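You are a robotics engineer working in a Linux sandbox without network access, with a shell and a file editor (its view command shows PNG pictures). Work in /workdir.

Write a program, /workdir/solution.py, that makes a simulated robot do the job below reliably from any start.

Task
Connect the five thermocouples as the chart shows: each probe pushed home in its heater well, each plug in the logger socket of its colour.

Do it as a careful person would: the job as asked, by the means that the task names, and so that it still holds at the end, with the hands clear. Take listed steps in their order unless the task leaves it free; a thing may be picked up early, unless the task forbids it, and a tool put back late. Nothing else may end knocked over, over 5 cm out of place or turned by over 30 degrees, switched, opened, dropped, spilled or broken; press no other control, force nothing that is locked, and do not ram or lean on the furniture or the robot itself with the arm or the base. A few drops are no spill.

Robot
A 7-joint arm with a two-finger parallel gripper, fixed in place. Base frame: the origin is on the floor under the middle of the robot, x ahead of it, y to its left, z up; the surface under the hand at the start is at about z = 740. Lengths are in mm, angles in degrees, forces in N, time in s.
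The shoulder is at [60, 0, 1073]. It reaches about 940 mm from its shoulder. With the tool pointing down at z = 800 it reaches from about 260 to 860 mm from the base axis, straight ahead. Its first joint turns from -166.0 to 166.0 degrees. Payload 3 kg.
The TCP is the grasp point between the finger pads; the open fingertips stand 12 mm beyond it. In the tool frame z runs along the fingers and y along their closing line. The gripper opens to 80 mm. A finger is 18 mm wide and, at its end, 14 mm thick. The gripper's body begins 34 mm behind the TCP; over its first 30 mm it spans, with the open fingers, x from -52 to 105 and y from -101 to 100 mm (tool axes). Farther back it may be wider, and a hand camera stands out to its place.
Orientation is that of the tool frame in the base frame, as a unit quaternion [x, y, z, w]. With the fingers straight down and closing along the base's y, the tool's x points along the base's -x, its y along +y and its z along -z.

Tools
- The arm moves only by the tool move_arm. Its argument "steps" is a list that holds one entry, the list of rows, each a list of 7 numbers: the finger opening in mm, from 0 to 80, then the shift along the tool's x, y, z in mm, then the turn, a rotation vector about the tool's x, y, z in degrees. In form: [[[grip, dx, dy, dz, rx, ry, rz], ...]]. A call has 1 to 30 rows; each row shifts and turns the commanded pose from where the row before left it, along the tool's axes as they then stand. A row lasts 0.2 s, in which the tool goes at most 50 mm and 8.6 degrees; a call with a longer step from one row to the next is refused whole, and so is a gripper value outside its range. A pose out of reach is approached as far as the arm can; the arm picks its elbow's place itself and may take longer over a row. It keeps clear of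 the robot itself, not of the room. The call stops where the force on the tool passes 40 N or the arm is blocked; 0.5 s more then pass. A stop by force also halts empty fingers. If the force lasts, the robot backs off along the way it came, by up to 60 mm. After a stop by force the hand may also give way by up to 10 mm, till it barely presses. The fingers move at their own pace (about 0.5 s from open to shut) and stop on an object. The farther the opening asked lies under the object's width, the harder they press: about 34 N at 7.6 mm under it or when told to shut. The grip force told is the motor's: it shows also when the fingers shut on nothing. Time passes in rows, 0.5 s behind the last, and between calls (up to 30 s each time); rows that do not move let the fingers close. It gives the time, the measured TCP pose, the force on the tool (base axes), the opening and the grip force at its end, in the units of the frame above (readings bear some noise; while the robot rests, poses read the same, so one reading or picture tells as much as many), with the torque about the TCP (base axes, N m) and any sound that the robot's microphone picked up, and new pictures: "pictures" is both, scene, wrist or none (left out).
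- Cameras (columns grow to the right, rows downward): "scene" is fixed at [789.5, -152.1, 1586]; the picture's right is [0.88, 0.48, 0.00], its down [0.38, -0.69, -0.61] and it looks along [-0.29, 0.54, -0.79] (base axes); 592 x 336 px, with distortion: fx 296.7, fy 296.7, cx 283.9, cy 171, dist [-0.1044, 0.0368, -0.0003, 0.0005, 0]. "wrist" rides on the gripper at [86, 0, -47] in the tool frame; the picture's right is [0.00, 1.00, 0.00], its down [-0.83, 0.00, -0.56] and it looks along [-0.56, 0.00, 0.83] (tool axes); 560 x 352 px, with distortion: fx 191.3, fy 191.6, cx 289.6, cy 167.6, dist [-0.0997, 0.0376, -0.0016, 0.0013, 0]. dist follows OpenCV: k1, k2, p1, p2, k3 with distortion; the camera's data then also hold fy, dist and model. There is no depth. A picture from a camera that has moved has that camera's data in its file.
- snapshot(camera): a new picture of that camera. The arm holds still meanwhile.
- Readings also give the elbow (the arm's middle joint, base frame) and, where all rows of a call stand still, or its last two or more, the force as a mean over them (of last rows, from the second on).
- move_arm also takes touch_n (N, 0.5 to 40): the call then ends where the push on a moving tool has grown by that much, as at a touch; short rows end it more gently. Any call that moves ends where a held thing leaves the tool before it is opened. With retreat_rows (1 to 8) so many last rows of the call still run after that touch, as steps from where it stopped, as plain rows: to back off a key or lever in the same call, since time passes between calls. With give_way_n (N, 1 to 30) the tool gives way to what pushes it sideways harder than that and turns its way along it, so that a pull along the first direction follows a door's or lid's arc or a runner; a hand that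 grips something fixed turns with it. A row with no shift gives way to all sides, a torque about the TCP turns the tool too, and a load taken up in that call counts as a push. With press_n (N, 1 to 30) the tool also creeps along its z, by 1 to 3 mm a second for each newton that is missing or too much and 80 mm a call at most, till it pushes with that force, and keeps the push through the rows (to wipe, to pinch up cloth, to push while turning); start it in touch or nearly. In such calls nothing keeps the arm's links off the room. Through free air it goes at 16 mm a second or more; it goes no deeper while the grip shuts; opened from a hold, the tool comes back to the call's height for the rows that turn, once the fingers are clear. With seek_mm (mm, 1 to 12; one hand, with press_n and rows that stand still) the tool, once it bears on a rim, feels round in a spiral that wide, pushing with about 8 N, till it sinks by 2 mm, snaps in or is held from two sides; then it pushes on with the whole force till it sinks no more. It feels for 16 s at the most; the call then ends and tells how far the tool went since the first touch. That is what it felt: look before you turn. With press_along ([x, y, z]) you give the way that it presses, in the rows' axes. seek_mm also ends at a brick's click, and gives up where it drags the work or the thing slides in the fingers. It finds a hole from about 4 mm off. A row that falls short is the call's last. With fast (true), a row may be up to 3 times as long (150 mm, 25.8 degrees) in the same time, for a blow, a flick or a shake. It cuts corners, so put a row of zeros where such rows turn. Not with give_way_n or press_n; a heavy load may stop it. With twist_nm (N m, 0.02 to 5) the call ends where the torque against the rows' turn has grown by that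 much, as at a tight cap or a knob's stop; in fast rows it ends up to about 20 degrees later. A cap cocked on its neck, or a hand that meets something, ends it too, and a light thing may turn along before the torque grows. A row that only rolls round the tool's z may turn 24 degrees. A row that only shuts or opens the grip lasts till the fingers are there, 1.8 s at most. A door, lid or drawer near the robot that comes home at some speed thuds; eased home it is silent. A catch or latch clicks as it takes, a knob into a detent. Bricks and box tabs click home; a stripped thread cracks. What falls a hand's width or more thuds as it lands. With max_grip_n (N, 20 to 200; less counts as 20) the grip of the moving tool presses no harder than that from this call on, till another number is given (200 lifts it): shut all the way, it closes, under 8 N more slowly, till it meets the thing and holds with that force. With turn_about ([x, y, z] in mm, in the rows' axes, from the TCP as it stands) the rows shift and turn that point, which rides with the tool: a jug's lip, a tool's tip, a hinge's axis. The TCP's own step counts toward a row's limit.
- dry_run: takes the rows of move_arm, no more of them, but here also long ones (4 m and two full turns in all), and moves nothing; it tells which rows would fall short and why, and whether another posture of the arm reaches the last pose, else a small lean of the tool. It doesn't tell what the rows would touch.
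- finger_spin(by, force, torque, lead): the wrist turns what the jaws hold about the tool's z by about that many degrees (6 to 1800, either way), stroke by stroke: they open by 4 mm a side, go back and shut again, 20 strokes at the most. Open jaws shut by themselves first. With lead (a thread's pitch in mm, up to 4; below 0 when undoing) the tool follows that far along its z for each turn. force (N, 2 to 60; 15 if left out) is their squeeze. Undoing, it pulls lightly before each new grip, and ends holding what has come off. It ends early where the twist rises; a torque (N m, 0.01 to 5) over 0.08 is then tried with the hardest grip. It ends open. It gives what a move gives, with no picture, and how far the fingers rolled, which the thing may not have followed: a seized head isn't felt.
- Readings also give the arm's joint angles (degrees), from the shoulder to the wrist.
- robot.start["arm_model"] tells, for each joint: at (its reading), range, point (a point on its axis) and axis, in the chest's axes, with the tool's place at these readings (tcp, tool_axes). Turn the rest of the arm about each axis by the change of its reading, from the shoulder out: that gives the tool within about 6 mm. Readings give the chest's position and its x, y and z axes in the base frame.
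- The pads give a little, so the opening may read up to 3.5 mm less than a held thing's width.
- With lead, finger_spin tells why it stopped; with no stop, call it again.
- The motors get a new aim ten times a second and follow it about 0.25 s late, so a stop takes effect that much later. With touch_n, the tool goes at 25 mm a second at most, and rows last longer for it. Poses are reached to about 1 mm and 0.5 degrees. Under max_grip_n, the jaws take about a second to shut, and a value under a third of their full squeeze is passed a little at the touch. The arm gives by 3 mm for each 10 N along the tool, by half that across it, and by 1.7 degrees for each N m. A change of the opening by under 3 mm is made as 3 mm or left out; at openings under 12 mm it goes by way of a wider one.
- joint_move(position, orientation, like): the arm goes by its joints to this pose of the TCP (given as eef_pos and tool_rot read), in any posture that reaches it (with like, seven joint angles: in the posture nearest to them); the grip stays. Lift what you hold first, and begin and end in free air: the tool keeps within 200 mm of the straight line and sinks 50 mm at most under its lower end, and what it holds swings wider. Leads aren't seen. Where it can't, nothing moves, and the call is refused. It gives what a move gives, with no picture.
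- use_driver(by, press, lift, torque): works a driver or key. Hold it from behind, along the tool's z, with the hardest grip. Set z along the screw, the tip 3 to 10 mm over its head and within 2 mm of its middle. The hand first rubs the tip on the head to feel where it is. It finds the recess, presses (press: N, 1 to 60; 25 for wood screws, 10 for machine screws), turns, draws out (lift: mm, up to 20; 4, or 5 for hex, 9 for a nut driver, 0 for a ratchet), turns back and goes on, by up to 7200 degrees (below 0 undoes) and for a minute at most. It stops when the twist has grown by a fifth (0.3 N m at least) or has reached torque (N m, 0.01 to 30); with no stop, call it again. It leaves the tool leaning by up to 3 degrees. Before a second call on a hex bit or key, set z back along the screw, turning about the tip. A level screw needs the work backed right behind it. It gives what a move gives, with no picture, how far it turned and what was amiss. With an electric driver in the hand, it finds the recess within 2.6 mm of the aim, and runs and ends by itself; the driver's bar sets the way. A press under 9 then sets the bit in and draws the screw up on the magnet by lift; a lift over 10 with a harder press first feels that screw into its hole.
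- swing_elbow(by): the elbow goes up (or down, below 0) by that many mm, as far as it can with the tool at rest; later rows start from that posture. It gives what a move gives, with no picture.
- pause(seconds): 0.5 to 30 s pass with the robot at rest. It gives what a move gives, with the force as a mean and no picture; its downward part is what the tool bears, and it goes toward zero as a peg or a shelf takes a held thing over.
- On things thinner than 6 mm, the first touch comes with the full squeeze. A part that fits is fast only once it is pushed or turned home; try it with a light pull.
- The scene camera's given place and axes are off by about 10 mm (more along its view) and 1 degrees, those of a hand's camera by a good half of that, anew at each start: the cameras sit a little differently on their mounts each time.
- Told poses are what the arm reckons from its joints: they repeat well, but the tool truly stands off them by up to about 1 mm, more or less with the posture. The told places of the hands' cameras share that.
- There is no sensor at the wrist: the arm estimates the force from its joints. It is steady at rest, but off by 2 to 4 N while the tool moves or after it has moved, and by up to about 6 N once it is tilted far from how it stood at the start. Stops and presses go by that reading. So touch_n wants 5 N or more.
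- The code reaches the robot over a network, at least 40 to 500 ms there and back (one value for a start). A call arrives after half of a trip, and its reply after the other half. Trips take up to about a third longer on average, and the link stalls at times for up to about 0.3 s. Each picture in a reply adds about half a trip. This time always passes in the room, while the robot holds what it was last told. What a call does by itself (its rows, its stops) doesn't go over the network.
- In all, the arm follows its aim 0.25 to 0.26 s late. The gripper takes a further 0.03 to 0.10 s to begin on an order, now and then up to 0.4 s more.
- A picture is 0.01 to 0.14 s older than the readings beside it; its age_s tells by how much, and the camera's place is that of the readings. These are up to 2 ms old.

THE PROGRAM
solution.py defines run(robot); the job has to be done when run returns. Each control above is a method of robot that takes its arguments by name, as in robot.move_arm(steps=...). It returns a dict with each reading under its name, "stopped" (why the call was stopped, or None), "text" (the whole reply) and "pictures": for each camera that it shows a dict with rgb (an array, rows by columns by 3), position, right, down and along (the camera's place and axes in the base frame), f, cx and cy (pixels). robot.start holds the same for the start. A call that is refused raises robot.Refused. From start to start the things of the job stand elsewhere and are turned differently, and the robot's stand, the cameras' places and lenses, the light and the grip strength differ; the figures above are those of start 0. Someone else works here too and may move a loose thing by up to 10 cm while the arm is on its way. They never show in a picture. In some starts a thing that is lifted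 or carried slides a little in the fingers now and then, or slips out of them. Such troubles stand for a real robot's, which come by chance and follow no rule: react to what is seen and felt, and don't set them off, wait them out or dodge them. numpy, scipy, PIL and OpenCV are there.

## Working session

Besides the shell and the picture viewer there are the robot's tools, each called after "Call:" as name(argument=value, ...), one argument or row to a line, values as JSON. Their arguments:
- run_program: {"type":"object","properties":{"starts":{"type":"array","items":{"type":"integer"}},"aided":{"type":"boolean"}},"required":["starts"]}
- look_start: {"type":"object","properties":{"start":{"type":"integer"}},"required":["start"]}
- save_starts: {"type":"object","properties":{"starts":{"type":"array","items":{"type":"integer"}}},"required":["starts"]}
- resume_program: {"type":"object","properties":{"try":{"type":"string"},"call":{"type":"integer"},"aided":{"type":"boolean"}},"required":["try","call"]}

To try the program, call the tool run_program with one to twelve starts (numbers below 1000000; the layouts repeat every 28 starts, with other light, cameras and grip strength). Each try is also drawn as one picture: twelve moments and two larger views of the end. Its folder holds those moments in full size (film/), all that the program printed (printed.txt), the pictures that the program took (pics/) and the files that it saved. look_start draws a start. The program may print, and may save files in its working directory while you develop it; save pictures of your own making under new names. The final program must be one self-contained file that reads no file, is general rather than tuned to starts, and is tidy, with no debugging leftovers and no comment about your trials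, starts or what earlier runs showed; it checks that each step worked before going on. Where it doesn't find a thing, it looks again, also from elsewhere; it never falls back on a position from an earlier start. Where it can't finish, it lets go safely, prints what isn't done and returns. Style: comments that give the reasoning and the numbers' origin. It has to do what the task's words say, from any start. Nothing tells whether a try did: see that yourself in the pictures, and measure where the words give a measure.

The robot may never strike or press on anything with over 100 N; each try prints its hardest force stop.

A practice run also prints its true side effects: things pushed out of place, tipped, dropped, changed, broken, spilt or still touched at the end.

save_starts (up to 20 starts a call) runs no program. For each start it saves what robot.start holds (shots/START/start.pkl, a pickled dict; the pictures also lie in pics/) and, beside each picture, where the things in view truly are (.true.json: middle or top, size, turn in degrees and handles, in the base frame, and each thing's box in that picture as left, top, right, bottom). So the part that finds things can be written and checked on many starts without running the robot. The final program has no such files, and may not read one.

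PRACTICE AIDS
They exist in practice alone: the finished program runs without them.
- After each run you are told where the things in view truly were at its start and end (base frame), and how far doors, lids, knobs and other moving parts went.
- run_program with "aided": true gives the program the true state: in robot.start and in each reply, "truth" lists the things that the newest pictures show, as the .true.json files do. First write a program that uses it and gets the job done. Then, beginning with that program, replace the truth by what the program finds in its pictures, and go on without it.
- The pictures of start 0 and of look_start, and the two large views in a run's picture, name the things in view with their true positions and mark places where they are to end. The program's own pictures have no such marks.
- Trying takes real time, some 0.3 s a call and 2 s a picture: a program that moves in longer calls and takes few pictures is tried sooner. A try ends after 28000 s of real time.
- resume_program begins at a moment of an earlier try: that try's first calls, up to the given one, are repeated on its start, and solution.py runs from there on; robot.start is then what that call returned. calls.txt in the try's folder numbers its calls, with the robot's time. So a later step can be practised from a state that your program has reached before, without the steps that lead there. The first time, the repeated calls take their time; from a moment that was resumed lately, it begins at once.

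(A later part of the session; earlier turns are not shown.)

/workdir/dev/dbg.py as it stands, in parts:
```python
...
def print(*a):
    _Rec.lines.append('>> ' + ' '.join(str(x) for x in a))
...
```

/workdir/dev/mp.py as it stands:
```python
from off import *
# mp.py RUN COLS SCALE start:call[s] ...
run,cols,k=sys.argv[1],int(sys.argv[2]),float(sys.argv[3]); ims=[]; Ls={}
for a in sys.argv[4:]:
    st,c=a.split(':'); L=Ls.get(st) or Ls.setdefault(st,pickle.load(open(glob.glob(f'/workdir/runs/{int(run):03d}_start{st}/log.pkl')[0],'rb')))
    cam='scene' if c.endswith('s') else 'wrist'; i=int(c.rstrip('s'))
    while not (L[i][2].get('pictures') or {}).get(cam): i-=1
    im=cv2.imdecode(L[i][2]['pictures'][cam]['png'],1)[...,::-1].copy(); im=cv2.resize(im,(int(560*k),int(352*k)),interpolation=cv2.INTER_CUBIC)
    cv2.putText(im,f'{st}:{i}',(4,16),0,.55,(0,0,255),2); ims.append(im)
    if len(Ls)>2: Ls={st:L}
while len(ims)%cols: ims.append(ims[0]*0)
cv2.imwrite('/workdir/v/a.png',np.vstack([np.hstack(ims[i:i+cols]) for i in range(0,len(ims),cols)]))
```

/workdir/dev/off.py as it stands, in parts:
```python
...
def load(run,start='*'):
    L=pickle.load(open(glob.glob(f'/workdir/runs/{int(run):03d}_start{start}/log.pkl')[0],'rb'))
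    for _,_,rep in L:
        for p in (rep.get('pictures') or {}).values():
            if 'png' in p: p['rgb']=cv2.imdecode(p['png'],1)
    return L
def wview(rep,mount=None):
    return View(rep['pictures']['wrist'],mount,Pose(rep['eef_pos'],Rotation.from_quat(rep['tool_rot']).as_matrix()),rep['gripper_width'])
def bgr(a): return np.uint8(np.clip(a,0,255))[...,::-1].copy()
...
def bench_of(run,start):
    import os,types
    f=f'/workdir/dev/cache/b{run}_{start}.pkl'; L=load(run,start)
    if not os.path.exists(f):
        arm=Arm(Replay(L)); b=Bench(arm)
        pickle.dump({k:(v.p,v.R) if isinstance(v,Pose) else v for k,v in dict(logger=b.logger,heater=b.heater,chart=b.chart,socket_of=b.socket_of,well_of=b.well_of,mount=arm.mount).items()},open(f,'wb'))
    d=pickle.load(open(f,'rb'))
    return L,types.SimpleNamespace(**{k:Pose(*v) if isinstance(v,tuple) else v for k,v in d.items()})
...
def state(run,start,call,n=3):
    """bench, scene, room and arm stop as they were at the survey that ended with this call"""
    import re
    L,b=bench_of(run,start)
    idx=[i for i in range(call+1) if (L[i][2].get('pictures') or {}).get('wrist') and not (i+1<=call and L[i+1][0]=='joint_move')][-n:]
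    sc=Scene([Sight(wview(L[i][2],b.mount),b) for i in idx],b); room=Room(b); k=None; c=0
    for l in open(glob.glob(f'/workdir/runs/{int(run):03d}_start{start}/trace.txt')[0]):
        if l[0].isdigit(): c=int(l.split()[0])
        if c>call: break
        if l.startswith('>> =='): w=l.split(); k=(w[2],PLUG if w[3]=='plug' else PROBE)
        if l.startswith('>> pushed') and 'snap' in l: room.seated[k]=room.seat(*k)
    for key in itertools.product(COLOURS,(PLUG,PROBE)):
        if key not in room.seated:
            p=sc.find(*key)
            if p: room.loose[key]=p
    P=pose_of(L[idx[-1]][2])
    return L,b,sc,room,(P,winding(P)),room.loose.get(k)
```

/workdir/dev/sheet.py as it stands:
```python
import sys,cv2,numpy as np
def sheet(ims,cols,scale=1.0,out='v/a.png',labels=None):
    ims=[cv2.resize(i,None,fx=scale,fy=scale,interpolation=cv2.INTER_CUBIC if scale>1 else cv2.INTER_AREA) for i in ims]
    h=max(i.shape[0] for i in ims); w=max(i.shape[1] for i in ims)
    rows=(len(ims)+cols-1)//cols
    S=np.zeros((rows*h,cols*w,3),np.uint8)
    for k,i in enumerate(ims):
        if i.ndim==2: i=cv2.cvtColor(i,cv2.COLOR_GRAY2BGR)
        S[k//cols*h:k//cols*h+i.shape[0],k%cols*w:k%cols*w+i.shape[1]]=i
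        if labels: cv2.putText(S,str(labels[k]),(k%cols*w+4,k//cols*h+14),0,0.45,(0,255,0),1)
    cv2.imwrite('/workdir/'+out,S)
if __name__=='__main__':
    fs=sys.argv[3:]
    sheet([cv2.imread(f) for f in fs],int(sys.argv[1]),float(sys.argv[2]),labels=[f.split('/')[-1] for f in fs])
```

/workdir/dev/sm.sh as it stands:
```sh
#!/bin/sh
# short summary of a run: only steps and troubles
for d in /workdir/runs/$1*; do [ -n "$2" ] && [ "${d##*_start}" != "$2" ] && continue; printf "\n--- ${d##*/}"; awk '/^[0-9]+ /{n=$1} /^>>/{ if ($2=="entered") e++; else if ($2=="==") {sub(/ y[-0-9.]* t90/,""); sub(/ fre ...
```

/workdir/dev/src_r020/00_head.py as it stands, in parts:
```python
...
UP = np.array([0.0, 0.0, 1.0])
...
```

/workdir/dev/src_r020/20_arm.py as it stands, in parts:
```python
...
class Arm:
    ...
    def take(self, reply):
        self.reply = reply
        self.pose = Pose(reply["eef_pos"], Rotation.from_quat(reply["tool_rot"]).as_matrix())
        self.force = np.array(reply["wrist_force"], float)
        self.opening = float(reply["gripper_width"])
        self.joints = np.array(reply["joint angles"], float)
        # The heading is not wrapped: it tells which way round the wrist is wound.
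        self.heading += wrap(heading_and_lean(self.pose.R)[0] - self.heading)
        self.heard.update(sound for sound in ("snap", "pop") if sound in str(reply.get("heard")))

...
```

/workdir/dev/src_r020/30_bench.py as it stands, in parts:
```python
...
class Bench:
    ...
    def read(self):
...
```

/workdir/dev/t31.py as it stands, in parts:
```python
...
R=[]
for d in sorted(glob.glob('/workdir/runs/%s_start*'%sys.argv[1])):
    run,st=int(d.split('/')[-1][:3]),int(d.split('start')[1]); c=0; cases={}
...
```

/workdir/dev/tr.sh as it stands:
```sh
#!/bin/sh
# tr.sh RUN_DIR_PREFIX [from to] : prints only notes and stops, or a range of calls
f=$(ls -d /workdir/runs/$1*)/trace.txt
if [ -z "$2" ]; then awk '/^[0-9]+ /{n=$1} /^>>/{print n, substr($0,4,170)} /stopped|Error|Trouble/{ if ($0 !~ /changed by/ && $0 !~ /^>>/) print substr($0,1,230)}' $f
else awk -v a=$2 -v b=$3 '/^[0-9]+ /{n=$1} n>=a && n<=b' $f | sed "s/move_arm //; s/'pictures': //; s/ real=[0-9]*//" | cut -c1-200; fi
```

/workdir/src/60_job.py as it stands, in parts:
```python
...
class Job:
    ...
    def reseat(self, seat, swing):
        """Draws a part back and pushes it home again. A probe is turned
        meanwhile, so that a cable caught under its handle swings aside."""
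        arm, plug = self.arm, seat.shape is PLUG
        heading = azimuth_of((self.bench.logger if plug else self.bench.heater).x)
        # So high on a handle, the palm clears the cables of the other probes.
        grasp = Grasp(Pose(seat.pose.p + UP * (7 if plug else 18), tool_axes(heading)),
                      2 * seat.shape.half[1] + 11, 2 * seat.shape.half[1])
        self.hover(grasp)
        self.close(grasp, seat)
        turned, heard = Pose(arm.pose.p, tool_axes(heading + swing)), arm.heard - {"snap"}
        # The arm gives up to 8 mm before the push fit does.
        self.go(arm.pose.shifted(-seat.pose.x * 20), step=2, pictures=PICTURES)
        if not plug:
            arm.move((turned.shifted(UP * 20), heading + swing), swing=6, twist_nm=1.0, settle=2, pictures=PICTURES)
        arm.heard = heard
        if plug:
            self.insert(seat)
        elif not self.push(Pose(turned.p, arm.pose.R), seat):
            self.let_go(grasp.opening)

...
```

View /workdir/v/a.png

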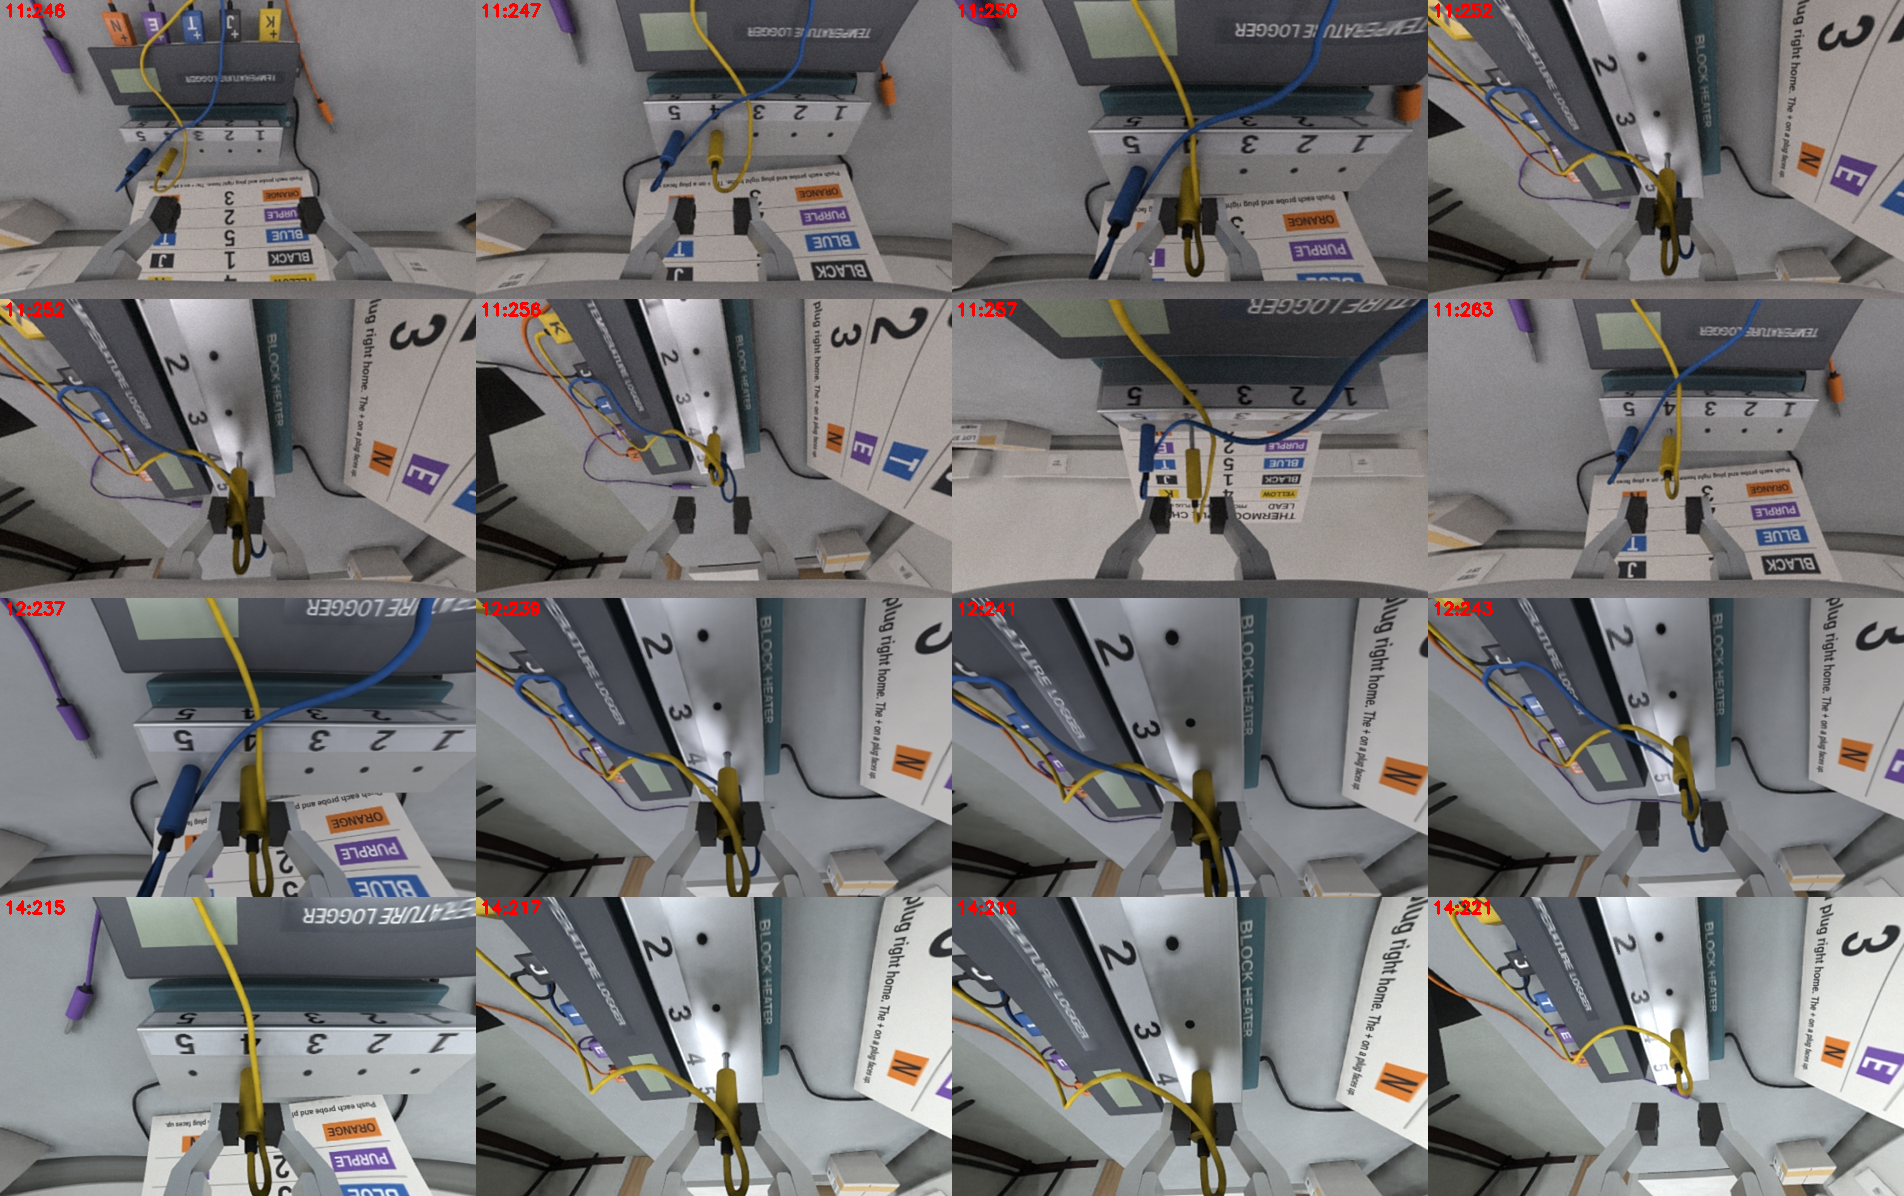

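```bash
cd /workdir/dev && cat > t32.py <<'E'
from off import *
# every probe reseat: tool offset from the grasp (heater axes), force, opening, true lift and tilt
for d in sorted(glob.glob('/workdir/runs/%s_start*'%sys.argv[1])):
    if 'twist_nm' not in open(d+'/trace.txt').read(): continue
    run,st=int(d.split('/')[-1][:3]),int(d.split('start')[1]); L,b=bench_of(run,st); R=b.heater.R
    for i,(n,kw,rep) in enumerate(L):
        if 'twist_nm' in kw:
            p0=np.array(L[i-2][2]['eef_pos']); s=f'{run}:{st}:{i}'
            for j in range(i-2,i+3):
                r=L[j][2]
                if 'eef_pos' not in r or r['gripper_width']>20: break
                T=[t for t in r.get('truth') or [] if 'probe' in t['name']] if r.get('pictures') else []
                t=min(T,key=lambda t:np.linalg.norm(t['centre']-p0+UP*30)) if T else None
                s+=' | %s F%s w%.1f %s%s'%(((r['eef_pos']-p0)@R).round(1).tolist() if j>i-2 else '',(r['wrist_force']@R).round().astype(int).tolist(),r['gripper_width'],r.get('heard') or '',' T%d/%d'%(t['centre'][2]-837,t['tilt']) if t else '')
            print(s.replace(', ',','))
E
timeout 500 python3 t32.py '02[01]' | grep -E '^21|20:(6|9):' | cut -c1-230 | head -34
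```

```text
20:6:352 |  F[1,0,3] w13.4  T3/0 | [-0.6,0.1,19.1] F[-1,0,-2] w13.4  T22/0 | [-1.0,-0.1,19.6] F[-2,-1,2] w13.4  T23/0 | [-0.7,-0.3,0.7] F[-2,0,6] w13.4  T3/1 | [-0.7,0.3,-9.1] F[-4,0,10] w13.9 snap T3/0
20:6:363 |  F[-2,1,1] w13.7  T3/0 | [0.3,-0.0,21.6] F[0,0,0] w13.7 pop T24/0 | [0.0,0.0,19.3] F[-1,-2,0] w13.7  T22/0 | [0.1,-0.3,0.5] F[-1,-1,3] w13.7  T3/1 | [-0.1,-0.2,-2.2] F[0,1,0] w13.4 snap T3/0
20:6:374 |  F[-1,0,4] w14.1  T3/1 | [-0.7,0.1,19.4] F[0,0,0] w14.1 pop T23/1 | [-0.5,-0.1,19.6] F[-1,2,-2] w14.1  T23/0 | [0.1,-0.1,-4.8] F[-3,1,5] w14.1 snap T3/1
20:6:384 |  F[0,-3,4] w13.9  T3/1 | [-1.1,0.5,8.3] F[9,0,-18] w14.1  T11/1 | [0.1,0.2,30.4] F[0,2,0] w13.4 pop T32/3 | [0.5,1.2,23.0] F[-2,1,5] w13.4  | [-0.3,3.5,-8.8] F[-17,7,28] w13.7 
20:6:414 |  F[-1,0,0] w13.4  T3/0 | [0.1,-0.0,19.5] F[0,1,-2] w13.4 pop T22/0 | [-0.1,0.4,19.7] F[-2,1,2] w13.4  T23/0 | [0.2,0.6,-3.4] F[-1,1,6] w13.4 snap T0/1
20:9:296 |  F[-1,1,1] w13.6  T3/0 | [0.4,-0.2,20.2] F[-1,1,-2] w13.6 pop T23/0 | [0.1,0.1,19.6] F[1,0,-1] w13.6  T23/0 | [0.9,-0.1,-1.4] F[-1,0,3] w13.6  T3/1 | [0.7,0.1,-10.7] F[-4,-2,24] w13.6 snap T2/1
20:9:307 |  F[-1,0,0] w14.0  T3/1 | [0.4,0.3,21.7] F[-1,0,-1] w14.0 pop T25/1 | [0.7,0.1,19.8] F[-1,1,-1] w14.0  T23/0 | [1.3,-0.0,-1.1] F[0,1,3] w14.0  T4/1 | [0.8,-0.3,-14.2] F[-1,-2,17] w13.6 snap T2/0
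20:9:318 |  F[1,-4,2] w14.0  T3/1 | [-0.6,0.7,17.7] F[-1,-2,-3] w14.3  T21/1 | [0.8,-0.1,19.9] F[2,-4,-2] w13.6 pop T23/2 | [1.6,-0.1,20.2] F[-1,0,0] w13.6  T23/2 | [1.3,-3.3,-5.3] F[-4,0,-2] w13.6 snap T10/0
20:9:329 |  F[-1,1,1] w14.0  T10/0 | [0.1,-0.4,19.2] F[-1,1,-1] w14.0 pop T29/0 | [-0.4,-0.5,19.3] F[-1,1,-1] w14.0  T29/0 | [0.6,-0.1,-7.2] F[-2,0,4] w14.0  T3/1 | [0.8,-0.2,-8.7] F[-11,-1,33] w14.0  T1/1
20:9:362 |  F[-1,0,0] w13.6  T3/0 | [-0.4,0.1,19.8] F[-1,0,0] w13.6 pop T23/1 | [0.0,0.0,19.9] F[0,0,-1] w13.6  T23/0 | [0.8,0.5,-3.5] F[0,0,1] w13.6 snap T0/1
21:11:252 |  F[1,-1,0] w13.3  T0/1 | [-1.3,-0.1,12.0] F[4,0,-14] w14.1  T11/1 | [0.1,1.2,24.9] F[-1,2,-7] w12.9 pop T22/2 | [1.1,1.1,25.1] F[-4,1,0] w12.9  | [2.1,2.0,22.5] F[-6,0,1] w13.3 
21:11:400 |  F[1,-1,1] w13.7  T3/0 | [0.4,0.4,22.6] F[2,-4,0] w13.3 pop T25/0 | [0.2,0.5,20.3] F[-1,-1,0] w13.3  T23/1 | [0.6,0.4,-3.9] F[0,-1,-2] w13.3 snap T0/1
21:11:418 |  F[0,-1,8] w13.3  T21/2 | [-1.1,1.3,17.2] F[0,-1,0] w13.3  T36/2 | [0.2,-0.8,18.4] F[0,0,-2] w13.3  T37/2 | [-0.5,0.2,6.1] F[-3,0,3] w13.3  T25/3 | [-1.1,2.5,-8.8] F[-16,7,28] w13.3  T14/1
21:12:239 |  F[0,0,0] w14.3  T0/0 | [1.0,-0.8,20.4] F[1,-3,-4] w14.3  T19/1 | [0.5,1.5,20.3] F[2,2,1] w12.9  T19/2 | [0.6,1.8,10.3] F[4,1,-2] w12.9  T9/1 | [1.4,1.6,-1.8] F[-7,7,31] w13.3  T0/1
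21:12:250 |  F[1,1,-2] w14.3  T0/0 | [0.5,-0.6,20.7] F[0,1,-1] w14.3  T21/0 | [1.1,2.1,19.9] F[3,5,-2] w14.3  T19/2 | [1.1,1.3,16.3] F[1,3,0] w13.3  T15/1 | [1.2,-2.9,-10.1] F[-5,5,25] w14.6  T0/1
21:12:261 |  F[0,-2,0] w13.3  T0/1 | [-0.7,0.1,11.3] F[5,-4,-17] w13.3  T10/1 | [-0.4,0.7,27.5] F[-1,-1,-3] w12.9 pop T26/2 | [0.8,-0.4,0.4] F[1,-3,0] w12.9 snap
21:12:332 |  F[-1,-2,-2] w13.6  T0/1 | [0.1,0.4,24.2] F[0,-1,-2] w13.3 pop T24/1 | [-0.1,0.3,20.6] F[0,-1,2] w12.9  T20/1 | [0.1,-0.4,0.4] F[0,-1,-5] w13.3 snap T0/1
21:14:217 |  F[-2,-1,2] w12.9  T0/0 | [-0.4,-0.7,19.2] F[-2,1,-3] w12.9  T18/1 | [-0.8,-0.3,20.3] F[-2,2,0] w13.1  T20/2 | [0.3,0.4,14.7] F[-4,-3,1] w13.1  T14/1 | [0.1,1.1,-0.7] F[-3,2,2] w13.1  T0/1
21:14:228 |  F[-4,1,3] w14.0  T0/1 | [-0.4,-1.3,16.3] F[-4,1,-9] w14.0  T16/1 | [2.0,1.4,25.4] F[0,1,3] w13.1 pop T22/2 | [1.7,1.1,27.3] F[-4,0,6] w13.1  | [2.1,1.1,27.5] F[-7,2,4] w12.9 
21:14:467 |  F[0,-1,3] w13.6  T17/1 | [-1.2,-0.6,17.8] F[-2,-2,0] w13.6  T35/2 | [0.1,0.1,20.0] F[-3,-2,1] w13.6  T37/2 | [-0.3,0.4,7.7] F[-5,-1,3] w13.6  T24/3 | [-1.2,0.6,-16.7] F[-16,-2,18] w13.6  T5/1
21:16:321 |  F[-5,-3,4] w13.2  T0/1 | [0.3,0.7,20.9] F[-1,-3,-3] w13.2  T21/1 | [1.1,2.8,23.7] F[-1,-1,3] w13.2 pop T21/2 | [0.7,0.7,2.4] F[2,1,-2] w13.0 snap
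21:16:394 |  F[2,0,0] w13.6  T0/1 | [-0.4,0.0,10.2] F[6,-1,-18] w13.6  T10/1 | [-1.3,-2.1,30.4] F[-1,-2,-1] w13.4 pop T30/4 | [0.1,0.6,1.5] F[-1,1,2] w13.2 snap
21:16:448 |  F[1,-4,1] w13.9  T3/0 | [-0.1,-0.4,21.9] F[1,-1,0] w13.9 pop T25/0 | [0.4,-0.6,19.4] F[3,-2,-1] w13.9  T23/1 | [0.8,-0.4,-3.6] F[3,-4,-1] w13.9 snap T0/0
21:25:221 |  F[2,1,2] w13.0  T0/0 | [0.4,0.2,23.1] F[-1,1,0] w13.0 pop T23/0 | [0.3,0.4,18.8] F[4,1,0] w13.0  T18/1 | [0.6,0.6,0.0] F[4,2,-1] w13.0 snap T0/1
21:6:262 |  F[-1,2,1] w12.8  T0/1 | [0.6,0.3,22.8] F[-2,0,0] w12.8 pop T22/1 | [0.3,0.3,20.9] F[0,1,1] w13.0  T20/1 | [0.1,-0.2,0.5] F[-1,0,-2] w13.0 snap T0/1
21:6:352 |  F[0,1,1] w13.0  T0/1 | [0.1,-0.1,20.1] F[1,0,-1] w13.0  T20/1 | [-0.0,0.4,20.1] F[1,-1,0] w13.0  T20/1 | [0.6,-0.8,0.3] F[-1,-1,4] w13.0  T0/0 | [1.1,-1.2,-0.4] F[1,-1,3] w13.0  T0/0
21:6:363 |  F[-2,3,1] w13.0  T0/1 | [-0.1,0.1,22.0] F[0,1,-2] w13.0 pop T22/1 | [-0.1,0.5,19.8] F[-2,2,2] w13.0  T19/1 | [-0.2,0.8,-0.4] F[-4,2,1] w13.0 snap T0/1
21:6:415 |  F[-2,0,1] w13.4  T4/0 | [-0.1,0.1,20.0] F[0,0,1] w13.4 pop T24/0 | [-0.0,0.4,19.1] F[0,1,1] w13.4  T23/0 | [0.2,0.4,-4.4] F[-3,0,2] w13.4 snap T0/0
```

```bash
cd /workdir/dev && ./sm.sh 021 14 | head -16 | cut -c1-150; ./tr.sh 021_start14 193 208 | sed 's/t=[0-9.]* //' | cut -c1-165;  ./tr.sh 021_start14 343 346 | cut -c1-165; rm -f ../v/a.png; python3 mp.py 21 3 1.1 14:128 14:190 14:192 14:199s 14:201s 14:201 14:551s 14:551 14:449
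```

```text
--- 021_start14
23 black plug [133 182 6] 16 0.63 | 28 shift [-0 260 6] 0 w 34.0
41 black plug [12 282 6] 55 0.84 | e1 snap out 1.0
57 black park [108 216 7] 37 0.87 gap 26
60 purple plug [135 -218 6] -32 0.87 | 65 shift [60 -280 6] 0 w 34.0
78 purple plug [68 -288 6] -55 0.86 | e1 snap out 0.0
94 orange plug [111 288 6] -11 0.9 | e1 snap out 0.0
111 orange park [56 247 7] 56 0.91 gap 5 | 116 shift [-100 260 7] 15 w 14.0
131 blue plug [186 385 6] -23 0.86 | e1 snap out 0.0
148 yellow plug [-19 -300 6] 11 0.9 | e1 snap out 0.0
167 yellow probe [-31 -273 7] -70 0.91 | e1 snap out 0.2
192 blue probe [94 327 7] 50 0.91 | 201 blue probe: the hand was stopped in row 9: the force on the tool changed by as much as was | 211 well orange y
242 orange probe [-99 258 7] 74 0.92 | e1 snap out -0.2
262 purple probe [112 -235 7] -47 0.91 | 267 shift [120 -280 7] 15 w 14.0
280 purple probe [113 -267 7] -48 0.91 | e1 snap out 0.2
193 dry every row is in reach
194 joint_move n=0 {'position': [238.05409731602984, 665.1510902495629, 970.0], 'orientation': [0.6249618665323069, 0.6804234387304194, 0.25886768108368563, -0.28184
195 n=6 {'both'} p=[238.9, 665.1, 810.6] F=[0.1, -2.9, 0.3] w=28.1 q=[93, 42, -18, 103, 119, 21, 57]  
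>> hover 0.89 [-0.4  0.2 -0.1] -0.0
196 n=8 {'touch_n': 12} p=[237.2, 665.5, 773.6] F=[0.6, -3.4, 0.3] w=28.1 q=[94, 47, -19, 101, 124, 24, 53]  
197 n=8 {'touch_n': 9} p=[238.0, 665.0, 755.2] F=[0.5, -2.8, 1.2] w=28.1 q=[93, 50, -18, 99, 127, 24, 51]  
198 n=1 {'both'} p=[238.2, 665.2, 755.4] F=[0.3, -2.6, 1.3] w=12.7 q=[93, 50, -18, 99, 127, 24, 51]  
199 n=7 {'both'} p=[238.0, 665.2, 810.8] F=[2.6, -3.6, -1.5] w=12.7 q=[94, 42, -19, 103, 120, 22, 56]  
>> held T[0 0 0] y5.0 t90
200 n=20 {'touch_n': 14.0} p=[433.5, 453.6, 912.9] F=[-1.5, -2.8, 0.2] w=12.7 q=[89, 24, -40, 117, 21, 45, 20]  
201 n=15 {'both', 'touch_n': 14.0} p=[507.6, 369.3, 906.7] F=[-4.6, -0.6, -3.0] w=12.7 q=[74, 20, -35, 123, 19, 36, -19]  stopped in row 9: the force on the tool cha
>> blue probe: the hand was stopped in row 9: the force on the tool changed by as much as was asked; the commanded pose now lies on the row's line, as far along as t
202 dry every row is in reach
203 n=20 {'touch_n': 14.0} p=[267.6, 638.8, 910.3] F=[-0.6, -3.7, -0.1] w=12.7 q=[104, 38, -38, 97, 28, 53, 81]  
204 n=14 {'both', 'touch_n': 14.0} p=[243.0, 666.8, 790.2] F=[1.1, -2.6, 0.2] w=12.7 q=[86, 44, -10, 100, 122, 19, 49]  
205 n=4 {'touch_n': 12} p=[237.8, 665.2, 774.1] F=[0.6, -2.8, 0.5] w=12.7 q=[86, 46, -10, 100, 124, 19, 48]  
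206 n=8 {'touch_n': 9} p=[237.7, 665.3, 757.8] F=[-1.7, -3.2, 4.7] w=12.7 q=[86, 48, -10, 98, 125, 20, 46]  
207 n=1 {} p=[237.6, 665.2, 758.4] F=[-0.4, -2.1, -0.1] w=27.6 q=[86, 48, -10, 98, 126, 20, 46]  
208 n=7 {'both'} p=[241.0, 626.5, 794.6] F=[-0.3, -4.7, 1.4] w=27.6 q=[85, 39, -10, 109, 126, 21, 44]  
343 dry every row is in reach
344 dry every row is in reach
345 dry every row is in reach
346 dry every row is in reach
```

View /workdir/v/a.png

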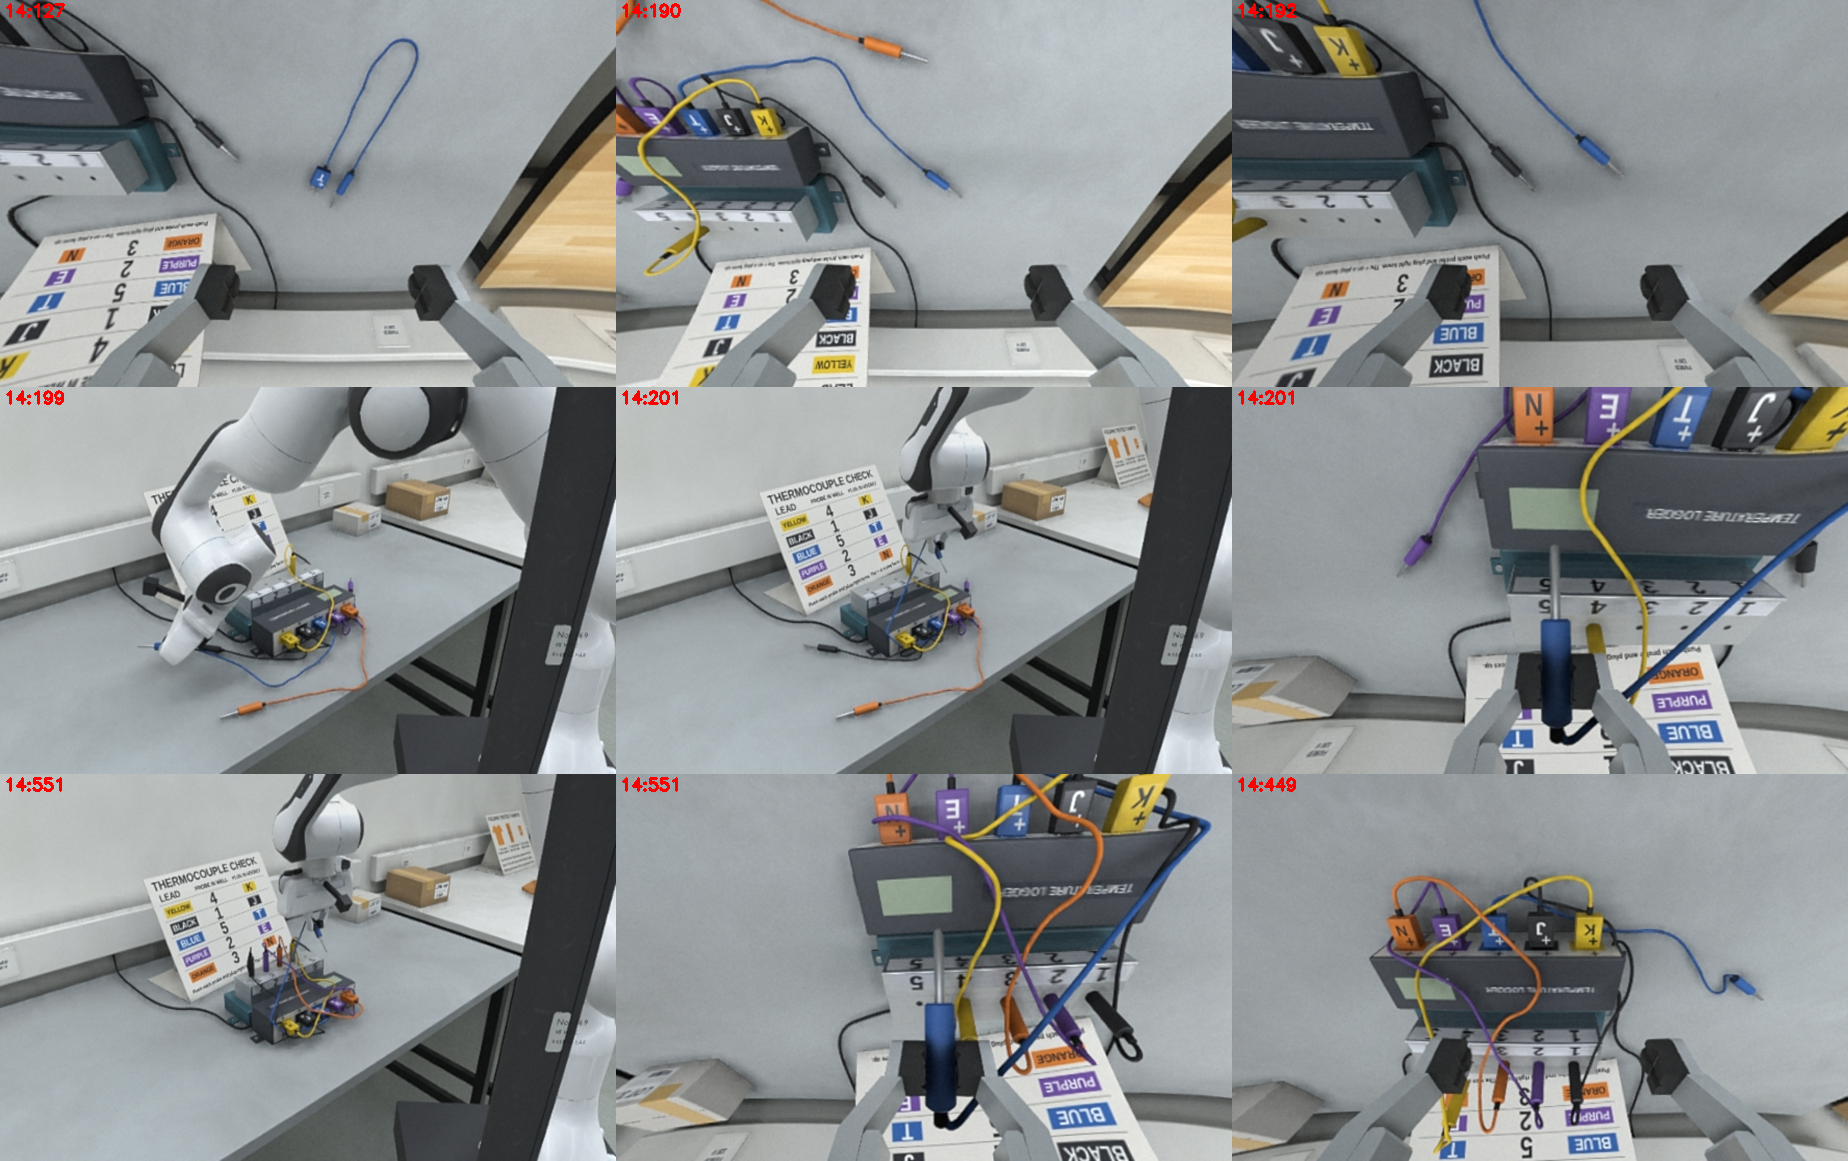

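```bash
cd /workdir/dev && for c in blue orange yellow; do echo $c; for r in 018 019 020 021; do ./sm.sh $r | grep -E "^[0-9]+ $c probe" | grep -v shift | grep -E 'snap|stopped' | sed -E 's/.*probe \[([-0-9]+) ([-0-9]+) [0-9]+\].*(probe: the hand was stopped).*/\1,\2SNAG/; s/.*probe \[([-0-9]+) ([-0-9]+) [0-9]+\].*/\1,\2/'; done | sort -n | tr '\n' ' '; echo; done; python3 - <<'E'
import glob,re,collections
C=collections.Counter()
for f in glob.glob('/workdir/runs/02[01]*/trace.txt')+glob.glob('/workdir/runs/019*/trace.txt'):
    for l in open(f):
        if l.startswith('>> =='): k=l.split()[3]; n=0
        if l.startswith('>> pushed'): n+=1
        m=re.match(r'>> out (\S+) T\[ *(-?\d+)',l)
        if m and n: C[k,min(n,2),int(m[2])]+=1; n=0
print(sorted(C.items()))
E
./tr.sh 021_start14 50 54 | cut -c1-150;  ./tr.sh 021_start14 452 458 | cut -c1-150; ./tr.sh 021_start10 27 33 | cut -c1-250
```

```text
blue
-41,331 -40,375 -29,369 -24,370 -16,365 -12,293 -12,295 -12,360 -10,362 -8,353 -5,359 -1,351 -1,366 -0,358 6,325 10,331 17,383 30,352 30,352 33,309 36,349 47,327 49,343 49,365 87,328 89,326 90,327 94,327SNAG 103,332 119,298 134,276 137,312SNAG 137,315SNAG 138,313SNAG 142,297SNAG 153,293 
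orange
-132,126 -120,104 -120,259 -117,140 -115,102 -115,103 -115,246 -103,219 -102,260 -100,238 -99,218 -99,240 -99,258 -96,237 -95,219 -93,117 -82,144 -81,259 -80,259 -80,259 -78,161 -78,180 -77,180 -77,257 -75,239 -60,243 -60,256 -37,277 -6,280 19,259 41,274 42,262 91,259 
yellow
-116,-200 -100,-236SNAG -100,-258 -99,-219 -99,-237 -99,-238 -99,-239 -97,-240 -79,-142 -79,-259 -79,-260 -78,-180 -72,-187 -63,-180 -62,-179 -59,-140 -58,-159 -57,-180 -50,155 -37,-276 -31,-273 -25,-290 -14,-271 -13,-289 -12,-269 -11,-289 -6,-285 -5,-274 -2,-281 1,-262 1,-274 13,-260 15,-284 19,-274 19,-280 
[(('plug', 1, -2), 1), (('plug', 1, -1), 10), (('plug', 1, 0), 28), (('plug', 1, 1), 47), (('plug', 1, 2), 25), (('plug', 2, -3), 1), (('plug', 2, -1), 3), (('plug', 2, 0), 5), (('plug', 2, 1), 8), (('plug', 2, 2), 5), (('probe', 1, -4), 2), (('probe', 1, -3), 5), (('probe', 1, 0), 124), (('probe', 2, -23), 2), (('probe', 2, -10), 1), (('probe', 2, -3), 20), (('probe', 2, 0), 5), (('probe', 2, 1), 1)]
50 n=2 {'touch_n': 9} t=154.2 p=[342.5, 379.8, 786.6] F=[1.1, -1.6, 1.6] w=24.2 q=[55, 21, -1, 141, 3, 17, 5]  
51 n=10 {'touch_n': 8} t=156.9 p=[349.1, 386.5, 786.0] F=[-1.4, -1.8, -0.1] w=24.2 q=[56, 22, -2, 139, 2, 18, 6]  stopped in row 10: the force on the 
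>> entered 0 0 4.8 [-2.3 -0.3 -0.1]
52 n=23 {'both', 'touch_n': 22} t=159.9 p=[355.2, 392.7, 786.3] F=[0.6, 3.4, -1.3] w=24.2 q=[55, 23, -2, 137, 2, 19, 6] snap stopped in row 11: the fo
>> pushed 1.5 [ 2.8  2.  -1.3] snap
53 n=1 {} t=161.7 p=[355.2, 392.7, 786.2] F=[-1.2, -2.6, 0.3] w=34.0 q=[55, 23, -2, 137, 2, 19, 5]  
54 n=7 {'both'} t=163.8 p=[354.4, 390.2, 841.1] F=[-2.2, -3.5, 0.5] w=34.0 q=[55, 14, -2, 139, 1, 26, 6]  
>> out 1.0 T[-1  1  0] y-45.0 t90
452 n=6 {'wrist'} t=1290.4 p=[420.5, 475.7, 963.1] F=[0.0, -4.0, -0.4] w=80.0 q=[37, 15, 15, 115, -5, 49, 11]  
>> inspect black plug [1.5]
>> inspect purple plug [0.5]
>> inspect orange plug [0.0]
>> inspect blue plug [0.75]
>> inspect yellow plug [0.5]
>> inspect yellow probe [-0.75, 5.0]
>> inspect orange probe [0.5, 1.0]
>> inspect purple probe [0.25, -0.25]
>> inspect black probe [2.75, 3.5]
453 n=8 {'both'} t=1293.0 p=[357.6, 393.3, 839.2] F=[-0.7, -1.7, 1.8] w=80.0 q=[37, 16, 14, 138, -9, 26, 14]  
>> out 1.5 T[-1  1  0] y-45.0 t90
454 n=4 {'both'} t=1295.0 p=[357.6, 393.4, 837.9] F=[-0.6, -0.6, 1.4] w=36.6 q=[37, 16, 14, 138, -9, 26, 14]  
455 n=8 {'touch_n': 12} t=1297.6 p=[357.4, 394.1, 801.0] F=[0.0, -3.0, 0.4] w=36.6 q=[38, 21, 12, 137, -12, 21, 16]  
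456 n=8 {'touch_n': 9} t=1299.6 p=[356.8, 393.9, 795.1] F=[-2.1, -2.7, 3.0] w=36.3 q=[39, 22, 11, 137, -13, 20, 17]  stopped in row 7: the force on th
457 n=1 {} t=1300.6 p=[356.4, 393.9, 795.1] F=[-2.7, -3.3, 1.9] w=36.3 q=[39, 22, 11, 137, -13, 20, 18]  
>> black plug: the fingers did not get all the way down
458 n=1 {} t=1301.5 p=[356.4, 393.9, 795.1] F=[-2.7, -3.4, 1.9] w=36.3 q=[39, 22, 11, 137, -13, 20, 18]  
27 n=20 {'both'} t=82.3 p=[493.6, 532.9, 814.7] F=[0.0, 0.2, -1.2] w=41.9 q=[56, 44, -2, 92, -25, 45, -73]  
>> hover 0.81 [-0.1  0.8 -0.1] -0.1
28 n=8 {'touch_n': 12} t=85.2 p=[495.6, 534.2, 777.9] F=[0.6, 0.0, -0.3] w=41.9 q=[56, 48, -3, 91, -26, 43, -71]  
29 n=8 {'touch_n': 9} t=87.7 p=[495.3, 533.5, 760.3] F=[0.4, 0.3, 1.2] w=42.1 q=[56, 50, -3, 90, -26, 41, -70]  
30 n=1 {'both'} t=88.9 p=[495.0, 533.2, 760.4] F=[0.0, 1.0, 1.6] w=32.9 q=[56, 50, -3, 90, -26, 41, -70]  
31 n=7 {'both'} t=90.9 p=[494.6, 532.8, 814.6] F=[-0.7, -0.2, -1.9] w=0.0 q=[56, 44, -2, 93, -26, 45, -71]  stopped in row 6: the held thing left the tool; the commanded pose is 
>> black plug: the hand was stopped in row 6: the held thing left the tool; the commanded pose is now the measured one
32 n=1 {} t=92.5 p=[494.4, 532.6, 814.7] F=[0.0, -0.4, -2.1] w=12.1 q=[56, 44, -2, 93, -26, 45, -71]  
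33 n=7 {'both'} t=94.7 p=[479.2, 543.0, 865.9] F=[0.7, -0.4, -1.3] w=12.1 q=[57, 38, -1, 93, -25, 50, -72]  
```

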